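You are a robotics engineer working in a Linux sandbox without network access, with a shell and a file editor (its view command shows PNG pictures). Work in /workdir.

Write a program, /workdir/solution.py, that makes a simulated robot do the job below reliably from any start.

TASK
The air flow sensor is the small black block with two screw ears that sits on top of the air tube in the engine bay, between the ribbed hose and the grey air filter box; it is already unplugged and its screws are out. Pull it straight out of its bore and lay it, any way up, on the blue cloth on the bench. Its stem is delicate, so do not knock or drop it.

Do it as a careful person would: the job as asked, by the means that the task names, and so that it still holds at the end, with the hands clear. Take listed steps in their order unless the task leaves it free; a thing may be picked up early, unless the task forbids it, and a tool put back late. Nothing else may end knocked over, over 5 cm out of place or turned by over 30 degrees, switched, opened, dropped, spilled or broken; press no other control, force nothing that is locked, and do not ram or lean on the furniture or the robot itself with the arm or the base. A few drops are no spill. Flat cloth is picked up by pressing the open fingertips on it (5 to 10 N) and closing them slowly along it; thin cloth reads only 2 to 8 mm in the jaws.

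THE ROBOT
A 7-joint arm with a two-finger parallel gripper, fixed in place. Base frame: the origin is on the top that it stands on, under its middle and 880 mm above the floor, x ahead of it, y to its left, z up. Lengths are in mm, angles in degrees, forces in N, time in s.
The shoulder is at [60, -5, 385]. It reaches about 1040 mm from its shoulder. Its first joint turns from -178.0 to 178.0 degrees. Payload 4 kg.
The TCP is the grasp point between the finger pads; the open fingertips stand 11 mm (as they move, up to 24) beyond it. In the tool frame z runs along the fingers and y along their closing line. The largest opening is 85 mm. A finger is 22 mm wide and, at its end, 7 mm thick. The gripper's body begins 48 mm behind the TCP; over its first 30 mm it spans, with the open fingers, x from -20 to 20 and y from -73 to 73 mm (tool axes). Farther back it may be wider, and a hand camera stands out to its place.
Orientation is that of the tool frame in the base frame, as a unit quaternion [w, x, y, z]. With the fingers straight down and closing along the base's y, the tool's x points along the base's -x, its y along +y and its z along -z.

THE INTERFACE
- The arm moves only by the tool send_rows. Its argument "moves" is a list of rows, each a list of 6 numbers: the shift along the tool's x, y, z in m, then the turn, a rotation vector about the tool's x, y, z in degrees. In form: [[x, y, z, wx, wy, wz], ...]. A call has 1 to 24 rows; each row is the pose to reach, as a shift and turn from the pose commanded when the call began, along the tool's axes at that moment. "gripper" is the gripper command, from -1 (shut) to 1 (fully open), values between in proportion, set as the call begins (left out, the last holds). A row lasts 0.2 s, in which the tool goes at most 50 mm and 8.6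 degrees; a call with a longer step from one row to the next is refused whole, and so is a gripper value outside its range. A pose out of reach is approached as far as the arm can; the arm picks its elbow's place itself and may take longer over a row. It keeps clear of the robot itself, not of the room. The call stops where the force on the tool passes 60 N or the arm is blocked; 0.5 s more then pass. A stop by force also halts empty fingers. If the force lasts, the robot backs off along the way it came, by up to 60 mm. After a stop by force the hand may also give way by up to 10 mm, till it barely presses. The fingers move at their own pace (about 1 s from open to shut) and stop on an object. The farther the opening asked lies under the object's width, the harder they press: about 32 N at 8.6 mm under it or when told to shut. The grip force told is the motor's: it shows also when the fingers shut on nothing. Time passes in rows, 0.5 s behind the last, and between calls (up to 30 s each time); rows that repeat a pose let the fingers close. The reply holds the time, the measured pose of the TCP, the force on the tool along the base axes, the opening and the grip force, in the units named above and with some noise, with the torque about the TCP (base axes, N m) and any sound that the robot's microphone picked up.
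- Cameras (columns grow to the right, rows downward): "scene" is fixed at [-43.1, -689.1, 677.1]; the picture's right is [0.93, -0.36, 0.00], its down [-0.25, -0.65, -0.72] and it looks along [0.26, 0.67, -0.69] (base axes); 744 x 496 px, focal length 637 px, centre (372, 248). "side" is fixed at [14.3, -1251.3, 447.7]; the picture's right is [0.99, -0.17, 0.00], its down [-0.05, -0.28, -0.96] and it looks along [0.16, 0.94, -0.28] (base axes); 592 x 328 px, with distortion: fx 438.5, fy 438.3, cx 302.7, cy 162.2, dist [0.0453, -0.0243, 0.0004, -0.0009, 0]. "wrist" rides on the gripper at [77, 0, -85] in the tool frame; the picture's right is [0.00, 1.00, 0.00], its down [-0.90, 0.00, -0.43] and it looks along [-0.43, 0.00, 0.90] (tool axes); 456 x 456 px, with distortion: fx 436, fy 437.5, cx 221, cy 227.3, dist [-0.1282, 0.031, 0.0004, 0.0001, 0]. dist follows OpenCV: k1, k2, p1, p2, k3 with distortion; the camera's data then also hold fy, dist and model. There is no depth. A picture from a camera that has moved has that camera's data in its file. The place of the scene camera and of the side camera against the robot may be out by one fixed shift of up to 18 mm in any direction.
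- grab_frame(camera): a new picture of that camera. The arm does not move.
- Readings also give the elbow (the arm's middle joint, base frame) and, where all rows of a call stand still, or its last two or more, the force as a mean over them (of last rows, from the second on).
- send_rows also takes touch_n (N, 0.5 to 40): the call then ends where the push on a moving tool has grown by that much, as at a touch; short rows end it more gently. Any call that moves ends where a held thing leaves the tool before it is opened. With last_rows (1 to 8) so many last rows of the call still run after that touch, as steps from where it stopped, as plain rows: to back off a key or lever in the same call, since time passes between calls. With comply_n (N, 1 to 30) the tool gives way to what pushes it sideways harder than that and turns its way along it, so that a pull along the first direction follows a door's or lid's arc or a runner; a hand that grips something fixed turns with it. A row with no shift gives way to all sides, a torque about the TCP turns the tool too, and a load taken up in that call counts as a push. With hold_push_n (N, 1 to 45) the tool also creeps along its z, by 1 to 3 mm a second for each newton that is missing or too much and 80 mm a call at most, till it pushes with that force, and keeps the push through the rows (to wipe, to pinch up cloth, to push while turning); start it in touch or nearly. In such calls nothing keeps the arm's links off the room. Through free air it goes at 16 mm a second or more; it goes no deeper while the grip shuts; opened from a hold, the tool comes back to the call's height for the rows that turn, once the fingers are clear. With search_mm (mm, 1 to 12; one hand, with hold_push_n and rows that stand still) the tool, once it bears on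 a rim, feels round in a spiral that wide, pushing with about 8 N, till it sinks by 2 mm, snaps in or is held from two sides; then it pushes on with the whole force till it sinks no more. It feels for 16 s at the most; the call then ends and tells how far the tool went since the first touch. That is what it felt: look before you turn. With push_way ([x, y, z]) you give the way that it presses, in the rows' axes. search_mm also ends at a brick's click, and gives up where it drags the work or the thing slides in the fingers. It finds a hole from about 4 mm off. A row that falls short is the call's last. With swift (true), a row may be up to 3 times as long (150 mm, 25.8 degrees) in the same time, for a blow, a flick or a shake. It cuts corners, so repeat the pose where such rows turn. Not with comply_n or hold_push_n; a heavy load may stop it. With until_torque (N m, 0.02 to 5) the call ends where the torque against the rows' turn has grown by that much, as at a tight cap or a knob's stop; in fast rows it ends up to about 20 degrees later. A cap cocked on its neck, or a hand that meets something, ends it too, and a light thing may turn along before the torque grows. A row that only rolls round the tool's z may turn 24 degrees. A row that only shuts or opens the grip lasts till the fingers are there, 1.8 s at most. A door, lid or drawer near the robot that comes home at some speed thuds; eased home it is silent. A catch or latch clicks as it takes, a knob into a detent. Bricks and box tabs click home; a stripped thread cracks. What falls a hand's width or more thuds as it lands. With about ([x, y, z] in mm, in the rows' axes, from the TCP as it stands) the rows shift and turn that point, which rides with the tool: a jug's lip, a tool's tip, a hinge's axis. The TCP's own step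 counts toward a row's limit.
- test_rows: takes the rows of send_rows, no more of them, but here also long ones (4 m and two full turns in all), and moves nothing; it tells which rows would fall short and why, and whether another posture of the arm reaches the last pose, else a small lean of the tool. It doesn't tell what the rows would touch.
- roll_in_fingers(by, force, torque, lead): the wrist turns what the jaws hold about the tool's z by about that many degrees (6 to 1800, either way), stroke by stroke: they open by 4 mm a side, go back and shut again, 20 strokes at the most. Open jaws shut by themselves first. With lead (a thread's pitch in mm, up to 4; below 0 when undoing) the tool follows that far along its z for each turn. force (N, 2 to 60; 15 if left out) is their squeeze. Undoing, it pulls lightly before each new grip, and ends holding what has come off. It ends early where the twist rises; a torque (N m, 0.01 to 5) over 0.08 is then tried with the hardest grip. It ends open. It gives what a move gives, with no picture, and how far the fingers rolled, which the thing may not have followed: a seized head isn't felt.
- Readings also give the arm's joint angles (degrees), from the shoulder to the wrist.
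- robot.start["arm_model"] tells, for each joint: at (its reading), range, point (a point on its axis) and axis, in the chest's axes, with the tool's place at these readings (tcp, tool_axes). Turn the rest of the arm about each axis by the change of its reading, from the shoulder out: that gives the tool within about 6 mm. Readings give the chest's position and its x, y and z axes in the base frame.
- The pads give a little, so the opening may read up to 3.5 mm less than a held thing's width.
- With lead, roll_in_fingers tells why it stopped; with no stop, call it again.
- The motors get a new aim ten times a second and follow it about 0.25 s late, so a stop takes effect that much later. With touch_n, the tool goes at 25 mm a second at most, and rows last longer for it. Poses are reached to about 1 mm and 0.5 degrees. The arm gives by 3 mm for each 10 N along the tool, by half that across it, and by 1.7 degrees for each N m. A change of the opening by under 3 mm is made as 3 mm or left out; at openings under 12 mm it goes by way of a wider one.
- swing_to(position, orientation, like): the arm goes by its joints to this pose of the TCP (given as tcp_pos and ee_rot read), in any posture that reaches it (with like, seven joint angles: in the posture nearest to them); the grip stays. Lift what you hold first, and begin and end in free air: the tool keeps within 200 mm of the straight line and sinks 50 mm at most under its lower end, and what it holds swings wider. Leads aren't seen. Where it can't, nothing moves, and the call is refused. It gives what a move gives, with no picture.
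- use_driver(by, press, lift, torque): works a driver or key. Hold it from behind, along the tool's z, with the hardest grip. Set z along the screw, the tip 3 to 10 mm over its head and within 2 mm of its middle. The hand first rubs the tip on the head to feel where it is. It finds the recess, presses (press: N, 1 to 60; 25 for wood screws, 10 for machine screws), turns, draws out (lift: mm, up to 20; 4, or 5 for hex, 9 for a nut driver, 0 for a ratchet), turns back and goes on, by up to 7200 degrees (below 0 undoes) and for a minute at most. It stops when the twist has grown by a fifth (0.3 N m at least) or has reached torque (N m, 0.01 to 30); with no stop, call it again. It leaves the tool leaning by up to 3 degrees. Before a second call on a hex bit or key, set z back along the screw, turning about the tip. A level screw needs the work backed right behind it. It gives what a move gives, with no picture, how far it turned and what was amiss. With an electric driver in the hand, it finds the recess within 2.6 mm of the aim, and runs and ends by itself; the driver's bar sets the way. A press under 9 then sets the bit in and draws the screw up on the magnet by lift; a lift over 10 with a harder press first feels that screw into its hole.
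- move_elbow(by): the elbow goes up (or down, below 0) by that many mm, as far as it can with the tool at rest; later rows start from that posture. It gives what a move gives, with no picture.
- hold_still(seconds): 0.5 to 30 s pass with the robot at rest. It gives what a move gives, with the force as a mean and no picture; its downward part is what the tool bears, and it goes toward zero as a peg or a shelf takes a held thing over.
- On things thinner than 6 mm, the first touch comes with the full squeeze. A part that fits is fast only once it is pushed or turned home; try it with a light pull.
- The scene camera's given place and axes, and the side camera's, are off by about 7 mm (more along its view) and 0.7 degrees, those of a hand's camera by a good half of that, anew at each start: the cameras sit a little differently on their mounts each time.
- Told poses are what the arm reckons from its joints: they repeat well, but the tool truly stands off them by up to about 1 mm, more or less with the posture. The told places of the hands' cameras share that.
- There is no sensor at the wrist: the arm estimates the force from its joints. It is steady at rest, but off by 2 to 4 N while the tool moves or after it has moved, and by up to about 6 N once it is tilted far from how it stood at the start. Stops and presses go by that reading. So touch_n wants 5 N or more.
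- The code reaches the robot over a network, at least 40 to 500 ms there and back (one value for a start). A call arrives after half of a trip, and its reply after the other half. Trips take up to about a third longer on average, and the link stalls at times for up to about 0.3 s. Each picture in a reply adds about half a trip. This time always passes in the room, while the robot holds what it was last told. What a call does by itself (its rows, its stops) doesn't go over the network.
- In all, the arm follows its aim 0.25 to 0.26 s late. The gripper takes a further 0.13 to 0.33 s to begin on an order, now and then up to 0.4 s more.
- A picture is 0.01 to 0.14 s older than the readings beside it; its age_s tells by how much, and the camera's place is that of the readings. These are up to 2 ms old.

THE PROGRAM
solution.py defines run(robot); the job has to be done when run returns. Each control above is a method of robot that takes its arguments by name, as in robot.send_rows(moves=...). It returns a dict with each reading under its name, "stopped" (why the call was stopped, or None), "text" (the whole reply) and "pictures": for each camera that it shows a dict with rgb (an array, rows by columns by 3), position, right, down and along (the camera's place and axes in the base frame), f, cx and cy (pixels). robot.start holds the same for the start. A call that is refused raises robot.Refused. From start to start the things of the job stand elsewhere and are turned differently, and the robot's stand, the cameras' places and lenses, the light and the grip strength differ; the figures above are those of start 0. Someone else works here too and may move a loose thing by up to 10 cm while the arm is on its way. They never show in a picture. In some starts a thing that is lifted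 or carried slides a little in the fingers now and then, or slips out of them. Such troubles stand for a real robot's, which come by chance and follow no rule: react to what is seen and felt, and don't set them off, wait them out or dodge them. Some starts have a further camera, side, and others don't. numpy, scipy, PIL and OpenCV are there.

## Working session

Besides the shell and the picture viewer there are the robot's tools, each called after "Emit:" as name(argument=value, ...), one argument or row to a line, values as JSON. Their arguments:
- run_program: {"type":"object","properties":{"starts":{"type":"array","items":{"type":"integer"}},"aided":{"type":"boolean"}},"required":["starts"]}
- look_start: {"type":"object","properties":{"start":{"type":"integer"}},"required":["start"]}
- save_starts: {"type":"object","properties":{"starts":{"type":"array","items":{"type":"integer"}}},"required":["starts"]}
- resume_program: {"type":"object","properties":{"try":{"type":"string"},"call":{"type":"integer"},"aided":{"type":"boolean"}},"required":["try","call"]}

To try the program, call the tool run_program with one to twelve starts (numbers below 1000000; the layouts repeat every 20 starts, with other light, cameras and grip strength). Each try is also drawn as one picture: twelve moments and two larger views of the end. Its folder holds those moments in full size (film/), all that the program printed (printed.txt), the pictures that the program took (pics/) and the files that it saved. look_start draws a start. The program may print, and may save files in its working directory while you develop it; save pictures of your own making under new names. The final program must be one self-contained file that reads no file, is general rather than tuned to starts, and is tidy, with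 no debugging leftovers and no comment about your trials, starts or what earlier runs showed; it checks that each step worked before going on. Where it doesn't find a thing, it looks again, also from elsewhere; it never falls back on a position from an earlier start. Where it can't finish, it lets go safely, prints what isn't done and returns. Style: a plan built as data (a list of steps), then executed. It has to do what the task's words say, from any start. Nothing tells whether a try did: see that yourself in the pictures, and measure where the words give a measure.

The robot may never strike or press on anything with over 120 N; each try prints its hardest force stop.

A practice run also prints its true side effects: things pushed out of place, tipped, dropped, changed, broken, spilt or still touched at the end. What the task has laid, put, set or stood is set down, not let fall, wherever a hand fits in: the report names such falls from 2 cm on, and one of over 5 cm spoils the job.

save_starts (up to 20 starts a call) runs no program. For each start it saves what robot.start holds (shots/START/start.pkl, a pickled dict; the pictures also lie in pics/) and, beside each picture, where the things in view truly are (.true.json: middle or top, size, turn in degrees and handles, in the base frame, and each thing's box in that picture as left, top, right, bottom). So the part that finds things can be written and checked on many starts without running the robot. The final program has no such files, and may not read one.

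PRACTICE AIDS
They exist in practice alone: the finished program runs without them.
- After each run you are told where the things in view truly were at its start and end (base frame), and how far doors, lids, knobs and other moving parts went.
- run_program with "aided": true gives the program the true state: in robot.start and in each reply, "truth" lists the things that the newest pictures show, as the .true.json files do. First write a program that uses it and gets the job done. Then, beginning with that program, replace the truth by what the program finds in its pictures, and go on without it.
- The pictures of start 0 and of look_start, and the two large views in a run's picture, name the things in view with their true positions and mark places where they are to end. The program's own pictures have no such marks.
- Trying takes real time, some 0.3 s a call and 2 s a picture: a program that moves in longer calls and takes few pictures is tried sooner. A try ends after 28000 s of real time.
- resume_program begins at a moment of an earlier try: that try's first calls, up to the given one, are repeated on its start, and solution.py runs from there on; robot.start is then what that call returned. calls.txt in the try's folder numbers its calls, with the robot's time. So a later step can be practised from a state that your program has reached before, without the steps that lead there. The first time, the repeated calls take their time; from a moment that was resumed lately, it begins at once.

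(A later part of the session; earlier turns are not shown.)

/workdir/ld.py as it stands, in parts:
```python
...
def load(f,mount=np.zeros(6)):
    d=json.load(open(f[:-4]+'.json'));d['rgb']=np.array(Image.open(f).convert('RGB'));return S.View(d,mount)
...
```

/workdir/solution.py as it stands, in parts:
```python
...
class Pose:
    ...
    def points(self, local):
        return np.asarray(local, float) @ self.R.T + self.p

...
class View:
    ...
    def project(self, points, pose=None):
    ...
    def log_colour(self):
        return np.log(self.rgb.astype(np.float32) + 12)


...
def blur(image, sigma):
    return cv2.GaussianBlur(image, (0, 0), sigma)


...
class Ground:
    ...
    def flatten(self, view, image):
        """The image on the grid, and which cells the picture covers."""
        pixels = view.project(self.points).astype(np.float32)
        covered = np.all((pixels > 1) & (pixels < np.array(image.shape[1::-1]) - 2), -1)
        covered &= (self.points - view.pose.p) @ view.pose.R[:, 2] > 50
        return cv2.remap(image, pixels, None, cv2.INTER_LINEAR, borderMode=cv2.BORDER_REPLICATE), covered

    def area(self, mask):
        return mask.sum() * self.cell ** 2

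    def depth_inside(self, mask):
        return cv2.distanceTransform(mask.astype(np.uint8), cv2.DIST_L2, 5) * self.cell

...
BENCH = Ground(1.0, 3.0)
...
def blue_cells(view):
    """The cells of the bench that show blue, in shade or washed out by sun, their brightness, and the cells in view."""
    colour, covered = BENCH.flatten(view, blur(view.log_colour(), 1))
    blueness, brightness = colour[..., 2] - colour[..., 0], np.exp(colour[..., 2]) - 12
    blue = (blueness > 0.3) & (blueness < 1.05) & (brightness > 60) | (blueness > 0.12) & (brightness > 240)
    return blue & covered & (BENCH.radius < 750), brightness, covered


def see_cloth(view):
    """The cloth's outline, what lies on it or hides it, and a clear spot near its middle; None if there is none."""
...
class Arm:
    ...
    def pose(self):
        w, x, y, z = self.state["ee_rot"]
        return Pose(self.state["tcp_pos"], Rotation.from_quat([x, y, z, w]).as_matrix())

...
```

```bash
cd /workdir && cat parts/c_job.py; cat parts/z_faults.py
```

```text
# ---------------------------------------------------------------- the arm

class Setback(Exception):
    """A step didn't work."""


class Slipped(Setback):
    """The sensor has left the fingers."""


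def looking_at(target, distance, heading, lean, frame=np.eye(3)):
    """The tool pose whose camera faces a target from the side `heading` of a frame's z axis.
    With no lean the fingers point down that axis; with a lean of CAMERA_PITCH the camera does."""
    R = frame @ turn("z", heading) @ turn("y", -lean) @ turn("x", 180)
    sight = turn("y", -CAMERA_PITCH) @ UP
    return Pose(target - R @ (CAMERA_PLACE + distance * sight), R)


def opening(width):
    return 2 * width / FULL_OPENING - 1


class Arm:
    def __init__(self, robot):
        self.robot, self.state, self.mount = robot, robot.start, np.zeros(6)

    @property
    def pose(self):
        w, x, y, z = self.state["ee_rot"]
        return Pose(self.state["tcp_pos"], Rotation.from_quat([x, y, z, w]).as_matrix())

    @property
    def last_joint(self):
        return self.state["joint angles"][6]

    def look(self, camera="wrist"):
        picture = self.robot.grab_frame(camera=camera)["pictures"][camera]
        return View(picture, self.mount) if camera == "wrist" else View(picture)

    def follow(self, poses, **options):
        """Runs through tool poses, one a row; False if it was stopped or fell short."""
        for first in range(0, len(poses), 24):
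            here = self.pose.inverse()
            steps = [here @ pose for pose in poses[first:first + 24]]
            rows = [np.r_[step.p / 1000, rotvec(step.R)].tolist() for step in steps]
            self.state = self.robot.send_rows(moves=rows, **options)
            miss = (here @ self.pose).inverse() @ steps[-1]
            if self.state["stopped"] or np.linalg.norm(miss.p) > 8 or np.linalg.norm(rotvec(miss.R)) > 1.5:
                return False
        return True

    def slide(self, by, step, **options):
        """A straight move at an even pace, `step` a row."""
        start, count = self.pose, int(np.ceil(np.linalg.norm(by) / step))
        return self.follow([start.shifted(by * i / count) for i in range(1, count + 1)], **options)

    def move(self, goal, step=40, **options):
        """An eased move round the robot's base, rolling the way that keeps the last joint off its ends."""
        start = self.pose
        first, last = (np.array([*polar(pose.p), pose.p[2]]) for pose in (start, goal))
        outward, around, upward = last - first
        _, _, z, w = Rotation.from_matrix(start.R.T @ goal.R).as_quat()
        roll = wrapped(np.degrees(2 * np.arctan2(z, w)))
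        if abs(roll) > 10:
            roll += 360 * round((self.last_joint - roll - around) / 360)
        tilt = rotvec(goal.R @ turn("z", -roll) @ start.R.T)
        length = np.linalg.norm([outward, max(first[0], last[0]) * np.radians(around), upward])
        count = int(np.ceil(1.5 * max(length / step, (abs(roll) + np.linalg.norm(tilt)) / 7, 1)))
        shares = [t * t * (3 - 2 * t) for t in np.arange(1, count + 1) / count] + [1]
        return self.follow([Pose(place(*(first + (last - first) * s)), spin(tilt * s) @ start.R @ turn("z", roll * s))
                            for s in shares], **options)

    def reach(self, goal, step=40, **options):
        if not self.move(goal, step, **options):
            raise Setback(f"the hand stopped short ({self.state['stopped'] or 'out of reach'})")

    def rise_to(self, height):
        if self.pose.p[2] < height - 3:
            self.move(self.pose.shifted(UP * (height - self.pose.p[2])), 30)

    def look_down_on(self, target):
        """A picture from high above a place, taken with the elbow up; None if the arm can't get there."""
        self.rise_to(TRAVEL_HEIGHT)
        radius, azimuth = polar(target)
        radius = np.clip(radius, 330, 620)
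        lean = CAMERA_PITCH - 0.15 * max(0, radius - 450)
        goal = looking_at(place(radius, azimuth, 0), 360, azimuth + 225, lean)
        x, y, z, w = Rotation.from_matrix(goal.R).as_quat().tolist()
        try:
            self.state = self.robot.swing_to(position=goal.p.tolist(), orientation=[w, x, y, z],
                                             like=[float(azimuth), *ELBOW_UP])
        except self.robot.Refused:
            return None
        return self.look()

    def raise_elbow(self):
        with suppress(self.robot.Refused):
            self.state = self.robot.move_elbow(by=250)

    def set_opening(self, width):
        self.follow([self.pose] * 3, gripper=opening(width))

    def force(self):
        self.state = self.robot.hold_still(seconds=0.5)
        return np.array(self.state["ft_force"])

    def holds_something(self):
        return self.state["grip_force"] > 10 and self.state["width"] > 8


# ---------------------------------------------------------------- the job

class Job:
    """What is known so far."""

    def __init__(self, robot):
        self.arm = Arm(robot)
        self.cloth = None
        self.sensor = None      # its pose in the bore
        self.hold = None        # its pose in the tool frame, while the fingers bear it
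        self.side = 1           # from which side the hand comes to the cloth

    def grip_pose(self):
        R = turn("y", GRIP_LEAN) @ turn("x", 180)
        return self.sensor @ Pose(GRIP_TIPS - TIPS_BEYOND_TCP * R[:, 2], R)

    def lay_pose(self):
        """The tool pose that rests the held sensor on the cloth, with the hand camera uppermost."""
        spot, down = self.cloth.spot, unit(self.hold.R @ REST_DOWN)
        ahead = unit(UP - down * down[2])
        heading = turn("z", polar(spot)[1] + LAY_HEADING * self.side)[:, 0]
        R = np.c_[heading, -UP, np.cross(heading, -UP)] @ np.c_[ahead, down, np.cross(ahead, down)].T
        p = spot - R @ self.hold.points(SENSOR_MIDDLE)
        p[2] = REST_HEIGHT - (R @ self.hold.p)[2]
        return Pose(p, R)

    def hover_pose(self):
        """Behind and above the lay pose, where the hand camera sees the cloth past the sensor."""
        lay = self.lay_pose()
        return lay.shifted(-HOVER_DISTANCE * lay.R[:, 2])

    def check_held(self):
        if not self.arm.holds_something():
            self.hold = None
            raise Slipped("the sensor has slipped out of the fingers")

    def carry(self, goal, step=30, **options):
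        try:
            self.arm.reach(goal, step, **options)
        finally:
            self.check_held()

    def update_hold(self, view):
        """Takes in how the sensor sits in the fingers now; False if the picture doesn't tell."""
        tool = self.arm.pose
        guesses = [tool @ self.hold.nudged(np.r_[0, 0, 0, 0, pivot, 0]) for pivot in (0, -12, 12)]
        seen = track_sensor(view, guesses, 20, (5, 1, 5, 2, 10, 2))
        if seen is None or len(seen.points) == len(TOP_MARKS):
            return False
        hold = tool.inverse() @ seen.pose
        change = self.hold.inverse() @ hold
        if np.linalg.norm(change.p[::2]) > 3.5 or np.linalg.norm(rotvec(change.R)) > 3:
            print("The sensor has shifted in the fingers; allowing for it.")
            self.hold = hold
        return True

    def clear_hand(self):
        """Takes the hand off a sensor that sits in its bore, and up out of the way."""
        arm = self.arm
        if self.sensor and np.linalg.norm(arm.pose.p - self.sensor.p) < 50:
            if arm.holds_something():
                arm.set_opening(GRIP_GAP)
            arm.slide(50 * self.sensor.R[:, 2], 5)
        arm.rise_to(TRAVEL_HEIGHT)
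        if arm.state["width"] < FULL_OPENING - 3:
            arm.set_opening(FULL_OPENING)


def find_cloth(job):
    arm = job.arm

    def views():
        yield View(arm.robot.start["pictures"]["scene"])
        for azimuth in sorted(range(-100, 101, 40), key=lambda a: abs(a - polar(arm.pose.p)[1])):
            yield arm.look_down_on(place(350, azimuth, 0))
            yield arm.look("scene")

    job.cloth = next(filter(None, (see_cloth(view) for view in views() if view)), None)
    if job.cloth is None:
        raise Setback("no blue cloth is to be seen")


def find_sensor(job):
    """Looks down on where it was last seen, on what may be the ribbed hose, then on the rest of the bay.
    A doubtful sighting has to be borne out from another place."""
    arm, doubtful = job.arm, []
    job.clear_hand()

    def targets():
        if job.sensor:
            yield job.sensor.p
        yield from ribbed_places(View(arm.robot.start["pictures"]["scene"]), 2)
        yield from ribbed_places(arm.look("scene"), 2)
        yield from (place(radius, azimuth, 0) for azimuth in (0, -20, 20, -40, 40) for radius in (420, 600))

    for target in targets():
        for _ in range(2):
            view = arm.look_down_on(target)
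            seen = view and search_sensor(view)
            if not seen:
                break
            if seen.likeness > 0.72 or any(agree(seen, other) for other in doubtful):
                job.sensor = seen.pose
                return
            doubtful.append(seen)
            target = seen.pose.p
    raise Setback("the sensor is nowhere to be seen")


def measure_sensor(job):
    """Close pictures from all round give the bore's axis, free of the hand camera's mounting error."""
    arm, sightings = job.arm, []

    def look_from(pose):
        arm.reach(pose)
        seen = track_sensor(arm.look(), [job.sensor], 25, (5, 5, 15, 10, 10, 6))
        if seen:
            sightings.append(seen)
            job.sensor, arm.mount, misfit = combine(sightings)
            if misfit > 0.8:
                raise Setback("the pictures of the sensor disagree")

    towards_camera = job.sensor.R.T @ arm.pose.R[:, 0]
    heading = np.degrees(np.arctan2(towards_camera[1], towards_camera[0]))
    way = 1 if arm.last_joint < 0 else -1
    for distance, further, lean in CLOSE_LOOKS:
        look_from(looking_at(job.sensor.p, distance, heading + way * further, lean, job.sensor.R))
    if len(sightings) < 3:
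        raise Setback("the sensor doesn't show clearly from close by")
    arm.raise_elbow()
    look_from(job.grip_pose().shifted(55 * job.sensor.R[:, 2]))


def grip_sensor(job):
    """Shuts the fingers on the head, then gives way sideways till they don't load the stem."""
    arm, grip = job.arm, job.grip_pose()
    arm.reach(grip.shifted(25 * job.sensor.R[:, 2]), 15, gripper=opening(GRIP_GAP))
    arm.reach(grip, 3, touch_n=8)
    free = arm.force()
    arm.set_opening(0)
    if not arm.holds_something() or abs(arm.state["width"] - GRIP_WIDTH) > 4:
        raise Setback(f"the fingers shut to {arm.state['width']} mm, which isn't the sensor's width")
    for _ in range(3):
        sideways = (arm.force() - free) @ grip.R[:, 1]
        if abs(sideways) < 3.5:
            break
        arm.slide(grip.R[:, 1] * np.clip(0.15 * sideways, -1.5, 1.5), 0.5)


def pull_out(job):
    """Slowly past the seal, then on along the bore's axis till the stem is well clear; if it binds, it is put back."""
    arm, seated = job.arm, job.arm.pose
    for length, step, limit in PULLS:
        went = arm.slide(job.sensor.R[:, 2] * length, step, touch_n=limit)
        job.check_held()
        if not went:
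            arm.slide(seated.p - arm.pose.p, 1.5, touch_n=10)
            raise Setback("the sensor binds in its bore")
    job.hold = seated.inverse() @ job.sensor
    job.side = 1 if arm.last_joint > 0 else -1


def lift_clear(job):
    job.carry(job.arm.pose.shifted(UP * max(20, CARRY_HEIGHT - job.arm.pose.p[2])))


def carry_to_cloth(job):
    """Turns the sensor on its side on the way, and looks at the cloth afresh, since it may have been moved."""
    arm, rise = job.arm, 0
    for _ in range(4):
        job.carry(job.hover_pose().shifted(rise * UP))
        arm.raise_elbow()
        view, aimed_at = arm.look(), job.cloth.spot
        job.update_hold(view)
        cloth = see_cloth(view) or see_cloth(arm.look("scene"))
        job.cloth, rise = cloth or job.cloth, 0 if cloth else rise + 50
        if cloth and cloth.room >= CLEAR_RADIUS and np.linalg.norm(cloth.spot - aimed_at) < 40:
            return
    raise Setback("no clear spot on the cloth is to be seen")


def come_down(job):
    """Stops just above the spot, to see that the cloth and the hold are as they were."""
    job.carry(job.lay_pose().shifted(35 * UP))
    view = job.arm.look()
    blue, _, covered = blue_cells(view)
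    beyond_sensor = covered & (view.project(BENCH.points)[..., 1] < 0.4 * len(view.rgb))
    expected = job.cloth.outline & ~np.any(job.cloth.things, 0)
    if BENCH.area((blue != expected) & beyond_sensor) > 4000:
        raise Setback("the cloth has been moved")
    if job.update_hold(view):
        job.carry(job.lay_pose().shifted(10 * UP), 4, touch_n=8)


def touch_down(job):
    """Creeps down till the cloth bears the sensor; a touch at an unexpected height has to repeat itself."""
    arm, expected, last = job.arm, job.lay_pose().p[2], np.inf
    for _ in range(4):
        went = arm.slide(UP * (expected - 12 - arm.pose.p[2]), 0.6, touch_n=5)
        job.check_held()
        height = arm.pose.p[2]
        if went:
            break
        if abs(height - expected) < 3 or abs(height - last) < 1.5:
            return
        last = height
        arm.slide(3 * UP, 1)
    raise Setback("the cloth isn't felt under the sensor")


def let_go(job):
    """Opens a little, backs off along the fingers and only then opens wide."""
    arm = job.arm
    if arm.holds_something():
        arm.set_opening(min(arm.state["width"] + 17, FULL_OPENING))
    if arm.holds_something():
        raise Setback("the fingers haven't opened")
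    job.hold = None
    arm.slide(-40 * arm.pose.R[:, 2], 5)
    arm.move(arm.pose.shifted((40 - HOVER_DISTANCE) * arm.pose.R[:, 2]), gripper=1)


def check_result(job):
    """Something of the sensor's size has to lie near the spot, with cloth all round it."""
    arm = job.arm
    for rise in (0, 100):
        arm.rise_to(arm.pose.p[2] + rise)
        cloth = see_cloth(arm.look())
        for thing in cloth.things if cloth else []:
            near = np.linalg.norm(BENCH.points[thing].mean(0) - job.cloth.spot) < 60
            if near and 1200 < BENCH.area(thing) < 6000 and BENCH.depth_inside(cloth.outline)[thing].min() > 8:
                return
    raise Setback("the sensor isn't seen lying on the cloth")


def leave_safely(job):
    """A sensor that the fingers bear is set down on the bench by touch before they open."""
    arm = job.arm
    if job.hold:
        arm.move(job.lay_pose().shifted(35 * UP), 15, touch_n=8)
        arm.slide(-arm.pose.p[2] * UP, 1, touch_n=6)
        let_go(job)
    job.clear_hand()


# ---------------------------------------------------------------- the plan

# Distance, turn round the sensor and lean of each close picture.
CLOSE_LOOKS = [(210, 0, 25), (170, 15, 0), (180, 110, 0), (185, 185, 28), (170, 240, 0)]
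# Length, pace and greatest force of each part of the pull.
PULLS = [(8, 1, 40), (STEM_LENGTH + 17, 3.5, 15)]
MOST_SETBACKS = 6

# Each step names where to go on from if it fails, and if the sensor leaves the fingers in it.
Step = namedtuple("Step", "name action if_failed if_slipped", defaults=(None, None))
PLAN = [
    Step("find the cloth", find_cloth),
    Step("find the sensor", find_sensor),
    Step("measure how it sits", measure_sensor, find_sensor),
    Step("grip it", grip_sensor, find_sensor),
    Step("pull it out of its bore", pull_out, find_sensor, find_sensor),
    Step("lift it clear", lift_clear, lift_clear, find_sensor),
    Step("carry it to the cloth", carry_to_cloth, lift_clear, find_sensor),
    Step("bring it down", come_down, carry_to_cloth, let_go),
    Step("rest it on the cloth", touch_down, carry_to_cloth, let_go),
    Step("let go", let_go, let_go),
    Step("check that it lies on the cloth", check_result),
]


def run(robot):
    job, index, setbacks = Job(robot), 0, 0
    while index < len(PLAN):
        step = PLAN[index]
        try:
            step.action(job)
            index += 1
        except (Setback, robot.Refused) as trouble:
            print(f"Could not {step.name}: {trouble}.")
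            setbacks += 1
            go_on_from = step.if_slipped if isinstance(trouble, Slipped) else step.if_failed
            if go_on_from is None or setbacks > MOST_SETBACKS:
                with suppress(Setback, robot.Refused):
                    leave_safely(job)
                print("Not done:", "; ".join(left.name for left in PLAN[index:]) + ".")
                return
            index = [each.action for each in PLAN].index(go_on_from)
    print("The sensor lies on the cloth and the hand is clear.")

_run=run
def run(robot):
    g=globals();x=robot.start["tcp_pos"][0]
    case=min({76:'cloth',64:'slip',464:'giveup',322:'sweep',353:'lowslip'}.items(),key=lambda k:abs(k[0]-x))[1]
    print('CASE',case)
    def hook(name,before,times=1):
        i=[s.action.__name__ for s in PLAN].index(name);f=PLAN[i].action;n=[0]
        def w(job):
            n[0]+=1
            if n[0]<=times: before(job)
            f(job)
        w.__name__=name
        for k,s in enumerate(PLAN): PLAN[k]=Step(*[w if v is f else v for v in s])
    def shift(job,dx,dy):
        c=job.cloth;r=lambda m:np.roll(m,(dy//3,dx//3),(0,1))
        job.cloth=Cloth(r(c.outline),[r(t) for t in c.things],c.spot+[dx,dy,0],c.room)
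    if case=='cloth':
        hook('carry_to_cloth',lambda j:shift(j,-69,-69));hook('come_down',lambda j:shift(j,0,-60))
    if case=='slip':
        def slip(j):
            j.arm.set_opening(57);j.arm.slide(30*j.sensor.R[:,2],5);j.arm.set_opening(0)
        hook('pull_out',slip)
    if case=='giveup':
        hook('carry_to_cloth',lambda j:g.update(see_cloth=lambda v:None))
    if case=='sweep':
        sc=see_cloth;n=[0]
        def late(v):
            n[0]+=1
            return sc(v) if n[0]>12 else None
        g.update(see_cloth=late,search_sensor=lambda v:None)
    if case=='lowslip':
        def slip(j):
            j.arm.set_opening(57);j.arm.slide(-50*j.arm.pose.R[:,2],5);j.arm.set_opening(0)
        hook('touch_down',slip)
    _run(robot)
```

```bash
cd /workdir && ls runs | tail -30; ls runs/017* | head -30; cat ld.py; sed -n 1,60p t16.py
```

```text
011_start1000
011_start1014
011_start1015
011_start1016
011_start1017
011_start1019
011_start1021
011_start1022
011_start1023
011_start1025
011_start1026
011_start44
014_start1015
014_start126
014_start130
015_start1015
015_start126
015_start130
016_start120
016_start129
016_start136
016_start2023
016_start2024
016_start7340
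016_start7357
017_start1
017_start2
017_start3
017_start4
017_start5
runs/017_start1:
calls.txt
film
film.png
pics
printed.txt
solution.py

runs/017_start2:
calls.txt
film
film.png
pics
printed.txt
solution.py

runs/017_start3:
calls.txt
film
film.png
pics
printed.txt
solution.py

runs/017_start4:
calls.txt
film
film.png
pics
printed.txt
import json,numpy as np,cv2,glob
from PIL import Image
import solution as S
def load(f,mount=np.zeros(6)):
    d=json.load(open(f[:-4]+'.json'));d['rgb']=np.array(Image.open(f).convert('RGB'));return S.View(d,mount)
z=S.unit([0.227,0.110,0.968]);x=S.unit(np.array([-0.511,0.859,0.022])-z*(z@[-0.511,0.859,0.022]))
TRUE=S.Pose([515.2,-188.3,-30.9],np.c_[x,np.cross(z,x),z])
def crop(v,pose,half=32,px=300):
    g=np.linspace(-half,half,px);P=np.stack(np.meshgrid(g,-g,[0.]),-1)[:,:,0]
    return cv2.remap(v.rgb,v.project(pose.points(P)).astype(np.float32),None,cv2.INTER_CUBIC)
from ld import *
from solution import *
import pickle
np.set_printoptions(precision=0,suppress=True)
g=np.linspace(-85,85,30);P=np.stack(np.meshgrid(g,g,[1.]),-1).reshape(-1,3)@turn('z',6).T+[40,-260,0]
rows=[]
for s in sorted(int(x.split('/')[1]) for x in glob.glob('shots/*')):
    st=pickle.load(open(f'shots/{s}/start.pkl','rb'));v=View(st['pictures']['scene'])
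    px=v.project(P);red=sample(v.rgb[...,0].astype(float),px);c=see_cloth(v)
    w=st['pictures']['wrist']['rgb'].astype(np.float32);gr=w.mean(2)
    sharp=np.percentile(abs(gr-blur(gr,1)),99.5)/np.percentile(abs(gr-blur(gr,3)),99.5)
    fing=w[330:400,0:25].mean((0,1))
    rows.append((s,np.percentile(red,80),np.linalg.norm(c.spot-[40,-260,1]) if c else 999,sharp,fing.mean(),fing[2]/fing[0],np.median(abs(gr-blur(gr,1)))))
A=np.array(rows)
for name,k,sg in (('sun',1,-1),('clotherr',2,-1),('blur',3,1),('dark',4,1),('warm',5,1),('cold',5,-1),('grain',6,-1)):
    print(name,[(int(r[0]),round(float(r[k]),2)) for r in A[np.argsort(sg*A[:,k])[:6]]])
```

```bash
cd /workdir && cat runs/017_start1/printed.txt; cut -c1-160 runs/017_start1/calls.txt | tail -26; ls runs/017_start1/pics; for s in 0 5 13 2031; do python3 -c "
import json,glob
for f in glob.glob('shots/$s/pics/*scene*.true.json'): print($s,json.dumps(json.load(open(f)))[:900])"; done
```

```text
CASE cloth
The sensor lies on the cloth and the hand is clear.
15 39.0 s send_rows
16 39.3 s grab_frame
17 41.7 s send_rows
18 45.3 s send_rows
19 46.6 s hold_still
20 48.6 s send_rows
21 49.9 s hold_still
22 52.3 s send_rows
23 56.7 s send_rows
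24 58.7 s send_rows
25 64.3 s send_rows
26 69.8 s send_rows
27 71.2 s send_rows
28 73.3 s move_elbow
29 73.6 s grab_frame
30 80.2 s send_rows
31 81.7 s move_elbow
32 81.9 s grab_frame
33 89.8 s send_rows
34 90.1 s grab_frame
35 95.3 s send_rows
36 100.5 s send_rows
37 102.3 s send_rows
38 104.6 s send_rows
39 107.2 s send_rows
40 107.5 s grab_frame
000_scene.json
000_scene.png
000_side.json
000_side.png
000_wrist.json
000_wrist.png
004_wrist.json
004_wrist.png
006_wrist.json
006_wrist.png
009_wrist.json
009_wrist.png
012_wrist.json
012_wrist.png
015_wrist.json
015_wrist.png
018_wrist.json
018_wrist.png
022_wrist.json
022_wrist.png
040_wrist.json
040_wrist.png
044_wrist.json
044_wrist.png
047_wrist.json
047_wrist.png
056_wrist.json
056_wrist.png
0 {"time_s": 0.0, "things": [{"name": "air flow sensor", "centre": [509.0, -192.0, -61.0], "size": [50.0, 48.0, 61.0], "yaw": -59.0, "tilt": 15, "foot_top_z": [-97.0, -24.0], "box": [578, 262, 607, 290]}, {"name": "shop cloth", "centre": [40.0, -260.0, 1.0], "corners": [[150.0, -349.0, 3.0], [129.0, -150.0, 1.0], [-69.0, -172.0, 1.0], [-48.0, -369.0, 1.0]], "top_z": 3.0, "own_corners": [[-69.0, -172.0, 1.0], [-48.0, -369.0, 1.0], [150.0, -349.0, 3.0], [129.0, -150.0, 1.0]], "lies_open": 1.0, "box": [207, 306, 420, 495]}, {"name": "spray button", "centre": [625.0, -392.0, 138.0], "handles": [[625.0, -393.0, 145.0]], "moves": "slides", "axis": [0.0, 0.0, -1.0], "now": -0.0, "shut_open": [0.0, 3.0]}, {"name": "plug latch", "centre": [555.0, -126.0, -59.0], "handles": [[561.0, -125.0, -62.0]], "moves": "turns", "axis": [-0.18, 0.97, -0.16], "pivot": [551.0, -126.0, -56.0], "now": -0.0, "shut_o
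5 {"time_s": 0.0, "things": [{"name": "air flow sensor", "centre": [509.0, -192.0, -61.0], "size": [50.0, 48.0, 61.0], "yaw": -59.0, "tilt": 15, "foot_top_z": [-97.0, -24.0], "box": [494, 206, 526, 229]}, {"name": "shop cloth", "centre": [40.0, -260.0, 1.0], "corners": [[150.0, -349.0, 3.0], [129.0, -150.0, 1.0], [-69.0, -172.0, 1.0], [-48.0, -369.0, 1.0]], "top_z": 3.0, "own_corners": [[-69.0, -172.0, 1.0], [-48.0, -369.0, 1.0], [150.0, -349.0, 3.0], [129.0, -150.0, 1.0]], "lies_open": 1.0, "box": [246, 343, 484, 496]}, {"name": "cross-head screwdriver", "centre": [219.0, -282.0, 13.0], "size": [253.0, 31.0, 27.0], "yaw": -104.0, "tilt": 0, "foot_top_z": [0.0, 27.0], "box": [402, 283, 549, 416]}, {"name": "spray button", "centre": [625.0, -393.0, 138.0], "handles": [[625.0, -393.0, 145.0]], "moves": "slides", "axis": [0.0, 0.0, -1.0], "now": -0.0, "shut_open": [0.0, 3.0]}, {"name": "senso
13 {"time_s": 0.0, "things": [{"name": "air flow sensor", "centre": [509.0, -192.0, -61.0], "size": [50.0, 48.0, 61.0], "yaw": -59.0, "tilt": 15, "foot_top_z": [-97.0, -24.0], "box": [431, 208, 466, 224]}, {"name": "shop cloth", "centre": [40.0, -260.0, 1.0], "corners": [[150.0, -349.0, 3.0], [129.0, -150.0, 1.0], [-69.0, -172.0, 1.0], [-48.0, -369.0, 1.0]], "top_z": 3.0, "own_corners": [[-69.0, -172.0, 1.0], [-48.0, -369.0, 1.0], [150.0, -349.0, 3.0], [129.0, -150.0, 1.0]], "lies_open": 1.0, "box": [351, 352, 559, 496]}, {"name": "cross-head screwdriver", "centre": [219.0, -408.0, 13.0], "size": [253.0, 31.0, 27.0], "yaw": -104.0, "tilt": 0, "foot_top_z": [0.0, 27.0], "box": [496, 296, 707, 368]}, {"name": "steel parts dish", "centre": [210.0, -10.0, 21.0], "size": [150.0, 146.0, 42.0], "yaw": -90.0, "tilt": 0, "foot_top_z": [0.0, 42.0], "box": [260, 238, 340, 285]}, {"name": "spray button
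2031 {"time_s": 0.0, "things": [{"name": "air flow sensor", "centre": [509.0, -192.0, -61.0], "size": [50.0, 48.0, 61.0], "yaw": -59.0, "tilt": 15, "foot_top_z": [-97.0, -24.0], "box": [455, 214, 490, 229]}, {"name": "shop cloth", "centre": [40.0, -260.0, 1.0], "corners": [[150.0, -349.0, 3.0], [129.0, -150.0, 1.0], [-69.0, -172.0, 1.0], [-48.0, -369.0, 1.0]], "top_z": 3.0, "own_corners": [[-69.0, -172.0, 1.0], [-48.0, -369.0, 1.0], [150.0, -349.0, 3.0], [129.0, -150.0, 1.0]], "lies_open": 1.0, "box": [317, 341, 542, 496]}, {"name": "spray button", "centre": [625.0, -393.0, 138.0], "handles": [[625.0, -393.0, 145.0]], "moves": "slides", "axis": [0.0, 0.0, -1.0], "now": -0.0, "shut_open": [0.0, 3.0], "box": [622, 108, 634, 119]}, {"name": "sensor cleaner can", "centre": [625.0, -393.0, 37.0], "size": [67.0, 67.0, 183.0], "yaw": -133.0, "tilt": 0, "foot_top_z": [-55.0, 128.0], "box": [582, 115,
```

```bash
cd /workdir && cat > t17.py <<'E'
from ld import *
from solution import *
d='runs/017_start1/pics/'
hv=load(d+'044_wrist.png');v=load(d+'047_wrist.png')
c=see_cloth(hv);print(c.spot,c.room)
blue,_,cov=blue_cells(v)
ims=[]
for sh in (0,-60):
    exp=np.roll(c.outline&~np.any(c.things,0),sh//3,0)
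    for frac in (.4,.45,.5):
        b=cov&(v.project(BENCH.points)[...,1]<frac*456)
        print(sh,frac,BENCH.area(b),BENCH.area((blue!=exp)&b))
    b=cov&(v.project(BENCH.points)[...,1]<.4*456)
    im=np.stack([exp*120+b*60,blue*120+b*60,cov*80],-1).astype(np.uint8)
    im=im[100:300,150:350];ims.append(cv2.resize(im,(456,456),interpolation=0))
Image.fromarray(np.hstack([hv.rgb,v.rgb]+ims)).save('pics/cd.png')
E
python3 t17.py
```

```text
[  38. -256.    1.] 83.36279
0 0.4 60966.0 225.0
0 0.45 64782.0 315.0
0 0.5 68202.0 558.0
-60 0.4 60966.0 2232.0
-60 0.45 64782.0 3564.0
-60 0.5 68202.0 4968.0
```

View /workdir/pics/cd.png

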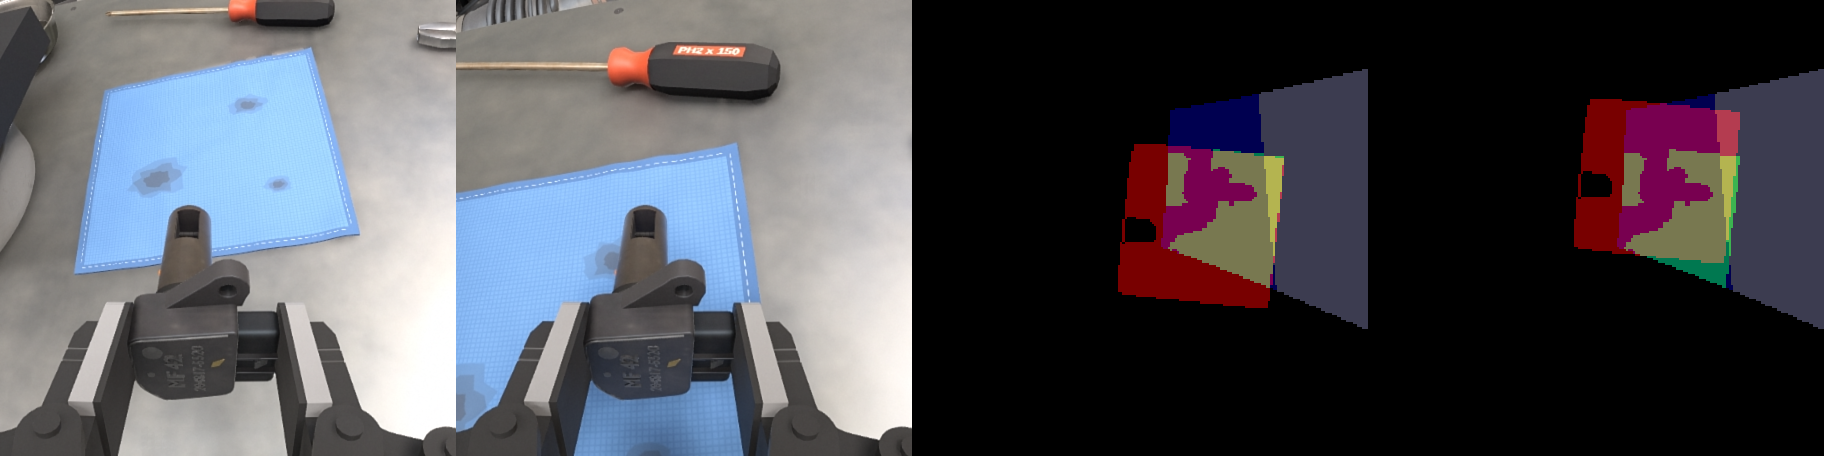

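```bash
cd /workdir && cat > t18.py <<'E'
from ld import *
from solution import *
import os
res=[];ims=[]
for d in sorted(glob.glob('runs/01[1-6]_*')):
    fs=sorted(glob.glob(d+'/pics/*wrist.png'))
    if len(fs)<9: continue
    hv,v=load(fs[-3]),load(fs[-2])
    if not(60<v.pose.p[2]<220): print('skip',d,v.pose.p);continue
    c=see_cloth(hv)
    if c is None: print('none',d);continue
    blue,_,cov=blue_cells(v)
    col,row=np.moveaxis(v.project(BENCH.points)/456,-1,0)
    vis=cov&((row<.4)|(row<.62)&(abs(col-.43)>.2))
    exp=c.outline&~np.any(c.things,0)
    def ch(e): return BENCH.area(blue&~cv2.dilate(e.astype(np.uint8),np.ones((5,5))).astype(bool)&vis),BENCH.area((BENCH.depth_inside((blue!=e)&vis)>6)),BENCH.area((blue!=e)&vis)
    out=[ch(exp)[2]]
    for r in (40,60,100):
        out.append(min(ch(np.roll(exp,(int(r*np.sin(a)/3),int(r*np.cos(a)/3)),(0,1)))[2] for a in np.arange(16)*np.pi/8))
    print(d,out)
    im=v.rgb.copy();cv2.polylines(im,[np.int32(np.array([[0,.62],[.23,.62],[.23,.4],[.63,.4],[.63,.62],[1,.62]])*456)],False,(255,0,0),2);ims.append(cv2.resize(im,(228,228)))
ims=ims[:24]
while len(ims)%6: ims.append(ims[0]*0)
Image.fromarray(np.vstack([np.hstack(ims[i:i+6]) for i in range(0,len(ims),6)])).save('pics/cd.png')
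E
python3 t18.py
```

```text
runs/011_start1000 [np.float64(729.0), np.float64(3132.0), np.float64(3402.0), np.float64(3897.0)]
runs/011_start1014 [np.float64(459.0), np.float64(4185.0), np.float64(4482.0), np.float64(4950.0)]
skip runs/011_start1015 [ 362.2 -292.   359.8]
runs/011_start1016 [np.float64(1413.0), np.float64(4554.0), np.float64(4941.0), np.float64(5238.0)]
runs/011_start1017 [np.float64(1638.0), np.float64(4779.0), np.float64(4698.0), np.float64(5436.0)]
runs/011_start1019 [np.float64(855.0), np.float64(4383.0), np.float64(5148.0), np.float64(6093.0)]
runs/011_start1021 [np.float64(1242.0), np.float64(4086.0), np.float64(4662.0), np.float64(5481.0)]
runs/011_start1022 [np.float64(1791.0), np.float64(3951.0), np.float64(3996.0), np.float64(5130.0)]
runs/011_start1023 [np.float64(1170.0), np.float64(4779.0), np.float64(5004.0), np.float64(5337.0)]
runs/011_start1025 [np.float64(1017.0), np.float64(4176.0), np.float64(5427.0), np.float64(5571.0)]
runs/011_start1026 [np.float64(639.0), np.float64(4068.0), np.float64(4464.0), np.float64(5184.0)]
runs/011_start44 [np.float64(630.0), np.float64(3366.0), np.float64(3618.0), np.float64(4104.0)]
none runs/014_start1015
none runs/014_start126
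none runs/014_start130
runs/015_start1015 [np.float64(918.0), np.float64(2862.0), np.float64(3186.0), np.float64(3573.0)]
runs/015_start126 [np.float64(504.0), np.float64(4995.0), np.float64(5508.0), np.float64(6390.0)]
runs/015_start130 [np.float64(1278.0), np.float64(4752.0), np.float64(5850.0), np.float64(6606.0)]
runs/016_start120 [np.float64(810.0), np.float64(3465.0), np.float64(3771.0), np.float64(4221.0)]
runs/016_start129 [np.float64(549.0), np.float64(4554.0), np.float64(5022.0), np.float64(5841.0)]
runs/016_start136 [np.float64(603.0), np.float64(4671.0), np.float64(5085.0), np.float64(5796.0)]
runs/016_start2023 [np.float64(981.0), np.float64(3924.0), np.float64(4518.0), np.float64(5517.0)]
runs/016_start2024 [np.float64(342.0), np.float64(3951.0), np.float64(4221.0), np.float64(4698.0)]
none runs/016_start7340
runs/016_start7357 [np.float64(711.0), np.float64(3609.0), np.float64(4239.0), np.float64(4644.0)]
```

View /workdir/pics/cd.png

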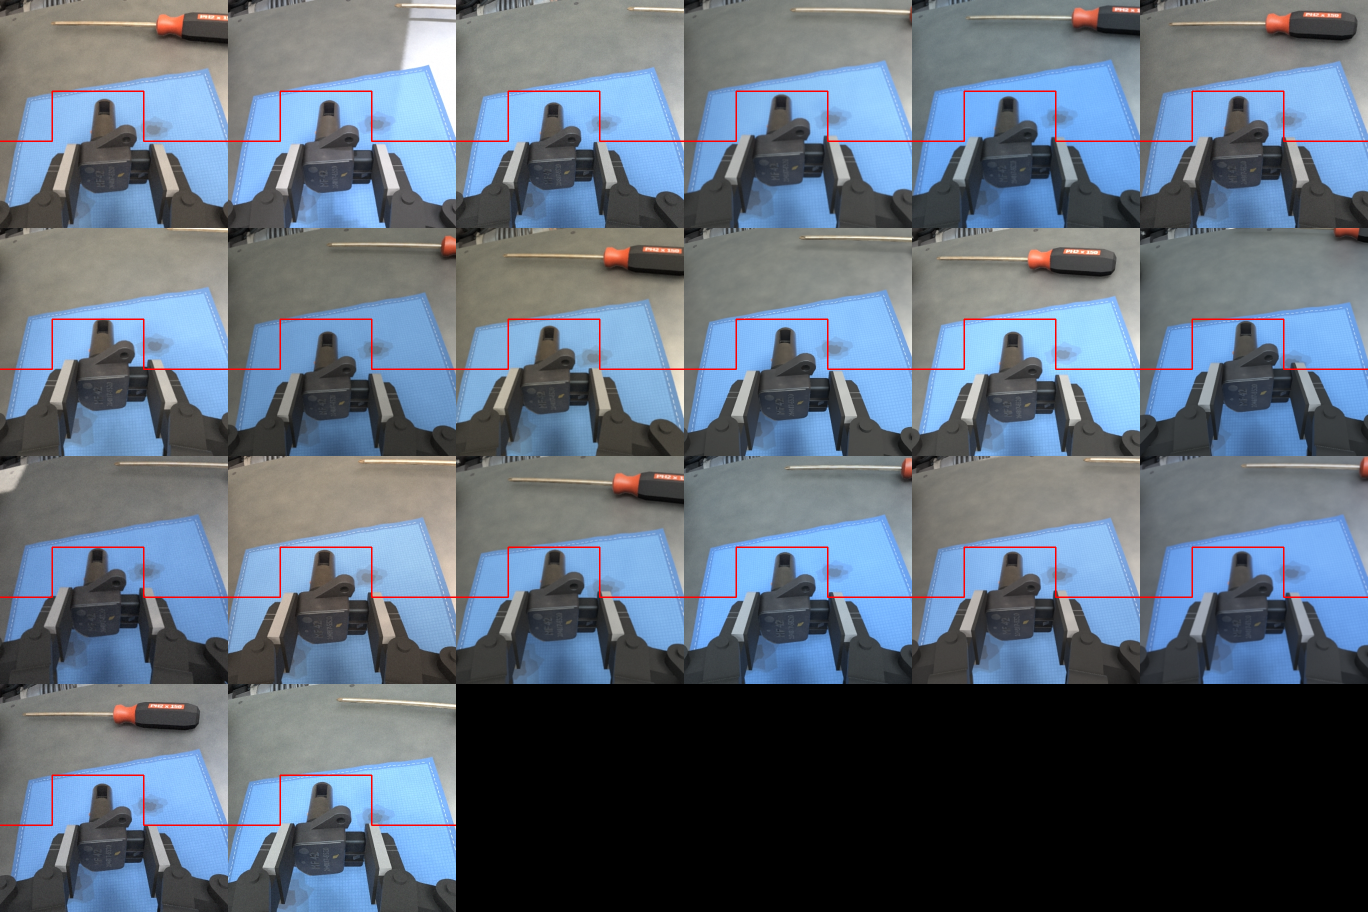

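```bash
cd /workdir && cat > t18.py <<'E'
from ld import *
from solution import *
for d in sorted(glob.glob('runs/01[1-6]_*')):
    fs=sorted(glob.glob(d+'/pics/*wrist.png'))
    if len(fs)<9 or '014_' in d: continue
    vs=[load(f) for f in fs[-5:]]
    k=int(np.argmin([v.pose.p[2] for v in vs]))
    hv,v=vs[k-1],vs[k]
    c=see_cloth(hv)
    if c is None: print('none',d,[int(v.pose.p[2]) for v in vs]);continue
    blue,_,cov=blue_cells(v)
    col,row=np.moveaxis(v.project(BENCH.points)/456,-1,0)
    vis=cov&((row<.4)|(row<.6)&(abs(col-.43)>.22))
    def ch(sh):
        e=np.roll(c.outline,sh,(0,1));t=np.roll(np.any(c.things,0),sh,(0,1)) if c.things else False
        dep=BENCH.depth_inside((blue!=e)&vis&~np.array(t))
        return int(BENCH.area(dep>6)),int(dep.max())
    out=[ch((0,0))]
    for r in (40,60,100):
        out.append(min(ch((int(r*np.sin(a)/3),int(r*np.cos(a)/3))) for a in np.arange(16)*np.pi/8))
    print(d,k,out)
E
python3 t18.py; cat runs/016_start7340/printed.txt; ls runs/016_start7340/pics | grep png; cat runs/016_start7340/calls.txt | tail -15
```

```text
none runs/011_start1000 [109, 94, 257, 177, 254]
none runs/011_start1014 [110, 94, 254, 177, 253]
none runs/011_start1015 [359, 359, 359, 359, 360]
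none runs/011_start1016 [109, 93, 256, 177, 256]
none runs/011_start1017 [111, 93, 256, 178, 256]
runs/011_start1019 0 [(0, 3), (0, 3), (0, 3), (0, 3)]
none runs/011_start1021 [110, 92, 255, 177, 255]
none runs/011_start1022 [109, 93, 253, 176, 252]
none runs/011_start1023 [109, 94, 255, 177, 254]
none runs/011_start1025 [109, 94, 254, 176, 254]
none runs/011_start1026 [110, 93, 254, 177, 255]
none runs/011_start44 [110, 92, 254, 177, 254]
none runs/015_start1015 [109, 94, 254, 176, 253]
none runs/015_start126 [111, 92, 255, 177, 254]
none runs/015_start130 [103, 91, 258, 177, 253]
none runs/016_start120 [111, 93, 256, 177, 254]
none runs/016_start129 [109, 94, 254, 177, 254]
runs/016_start136 0 [(0, 3), (0, 3), (0, 3), (0, 3)]
runs/016_start2023 0 [(0, 3), (0, 3), (0, 3), (0, 3)]
none runs/016_start2024 [110, 94, 255, 177, 252]
none runs/016_start7340 [111, 95, 255, 178, 255]
none runs/016_start7357 [112, 94, 256, 178, 255]
The sensor lies on the cloth and the hand is clear.
000_scene.png
000_side.png
000_wrist.png
002_wrist.png
005_wrist.png
007_wrist.png
010_wrist.png
013_wrist.png
016_wrist.png
020_wrist.png
038_wrist.png
039_scene.png
041_wrist.png
050_wrist.png
23 56.2 s send_rows
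24 61.8 s send_rows
25 67.4 s send_rows
26 68.6 s send_rows
27 70.6 s move_elbow
28 70.9 s grab_frame
29 72.2 s grab_frame
30 76.0 s send_rows
31 76.3 s grab_frame
32 81.0 s send_rows
33 86.1 s send_rows
34 88.1 s send_rows
35 90.7 s send_rows
36 93.3 s send_rows
37 93.6 s grab_frame
```

```bash
cd /workdir && cat > t19.py <<'E'
from ld import *
from solution import *
d='runs/016_start7340/pics/'
ims=[]
for f in ('038','041','050'):
    v=load(d+f+'_wrist.png');ims.append(v.rgb)
    blue,br,cov=blue_cells(v)
    regions = BENCH.regions(BENCH.depth_inside(blue) > BENCH.cell, 6000)
    print(f,[(BENCH.area(r),np.percentile(br[r],60),BENCH.depth_inside(r).max()) for r in regions],v.rgb[150,200],see_cloth(v) is None)
Image.fromarray(np.hstack(ims)).save('pics/cd.png')
E
python3 t19.py; diff runs/016_start7340/solution.py solution.py | head -120
```

```text
038 [] [176 216 235] True
041 [(np.float64(13176.0), np.float32(247.83557), np.float32(30.0))] [79 81 83] False
050 [(np.float64(32175.0), np.float32(245.92664), np.float32(38.962795))] [39 46 66] False
750a751
>     """Opens a little, backs off along the fingers and only then opens wide."""
752c753,754
<     arm.set_opening(max(GRIP_GAP, min(arm.state["width"] + 15, FULL_OPENING)))
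---
>     if arm.holds_something():
>         arm.set_opening(min(arm.state["width"] + 17, FULL_OPENING))
791c793,794
< Step = namedtuple("Step", "name action retry_from")
---
> # Each step names where to go on from if it fails, and if the sensor leaves the fingers in it.
> Step = namedtuple("Step", "name action if_failed if_slipped", defaults=(None, None))
793,794c796,797
<     Step("find the cloth", find_cloth, None),
<     Step("find the sensor", find_sensor, None),
---
>     Step("find the cloth", find_cloth),
>     Step("find the sensor", find_sensor),
797,801c800,804
<     Step("pull it out of its bore", pull_out, find_sensor),
<     Step("lift it clear", lift_clear, lift_clear),
<     Step("carry it to the cloth", carry_to_cloth, lift_clear),
<     Step("bring it down", come_down, carry_to_cloth),
<     Step("rest it on the cloth", touch_down, carry_to_cloth),
---
>     Step("pull it out of its bore", pull_out, find_sensor, find_sensor),
>     Step("lift it clear", lift_clear, lift_clear, find_sensor),
>     Step("carry it to the cloth", carry_to_cloth, lift_clear, find_sensor),
>     Step("bring it down", come_down, carry_to_cloth, let_go),
>     Step("rest it on the cloth", touch_down, carry_to_cloth, let_go),
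803c806
<     Step("check that it lies on the cloth", check_result, None),
---
>     Step("check that it lies on the cloth", check_result),
817,818c820,821
<             retry_from = find_sensor if isinstance(trouble, Slipped) else step.retry_from
<             if retry_from is None or setbacks > MOST_SETBACKS:
---
>             go_on_from = step.if_slipped if isinstance(trouble, Slipped) else step.if_failed
>             if go_on_from is None or setbacks > MOST_SETBACKS:
823c826
<             index = [each.action for each in PLAN].index(retry_from)
---
>             index = [each.action for each in PLAN].index(go_on_from)
```

View /workdir/pics/cd.png

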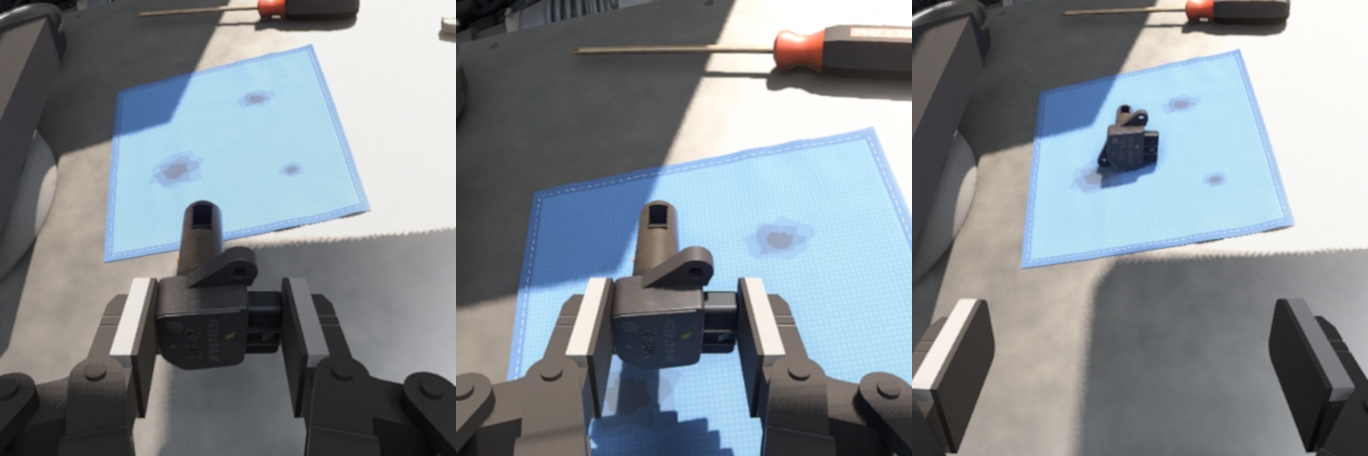

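```bash
cd /workdir && cat > t20.py <<'E'
from ld import *
from solution import *
corn=np.array([[150.0,-349],[129,-150],[-69,-172],[-48,-369]])
px=lambda P:np.int32(np.round((P-BENCH.points[0,0,:2])/3))
M=cv2.fillConvexPoly(np.zeros(BENCH.radius.shape,np.uint8),px(corn),1)>0
inn=BENCH.depth_inside(M)>20;out=(BENCH.depth_inside(~M)>25)&(BENCH.depth_inside(~M)<120)
H=np.zeros((2,2,64,60))
fs=[(0,f) for f in glob.glob('shots/*/pics/*scene.png')]
for d in sorted(glob.glob('runs/01[0-7]_*')):
    w=sorted(glob.glob(d+'/pics/*wrist.png'))
    if len(w)>=9 and '014_' not in d: fs+=[(1,f) for f in w[-3:]]
for k,f in fs:
    v=load(f);col,cov=BENCH.flatten(v,blur(v.log_colour(),1))
    b=col[...,2]-col[...,0];br=np.exp(col[...,2])-12
    for j,m in enumerate((inn,out)):
        m=m&cov
        h=np.histogram2d(br[m],b[m],(64,60),((0,256),(-.3,1.2)))[0]
        H[k,j]+=h>25
ims=[]
for k in (0,1):
    im=np.stack([np.log1p(H[k,1]),H[k,0]*0,np.log1p(H[k,0])],-1)*90
    im[...,1]=im[...,2]*.6
    im=cv2.resize(np.clip(im,0,255).astype(np.uint8),(600,640),interpolation=0)
    P=lambda b,br:(int((b+.3)/1.5*600),int(br/256*640))
    cv2.polylines(im,[np.array([P(1.05,240),P(1.05,60),P(.3,60),P(.3,240),P(.12,240),P(.12,256)])],False,(255,255,255))
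    ims.append(im)
Image.fromarray(np.hstack(ims)).save('pics/cd.png');print(len(fs))
E
python3 t20.py
```

```text
205
```

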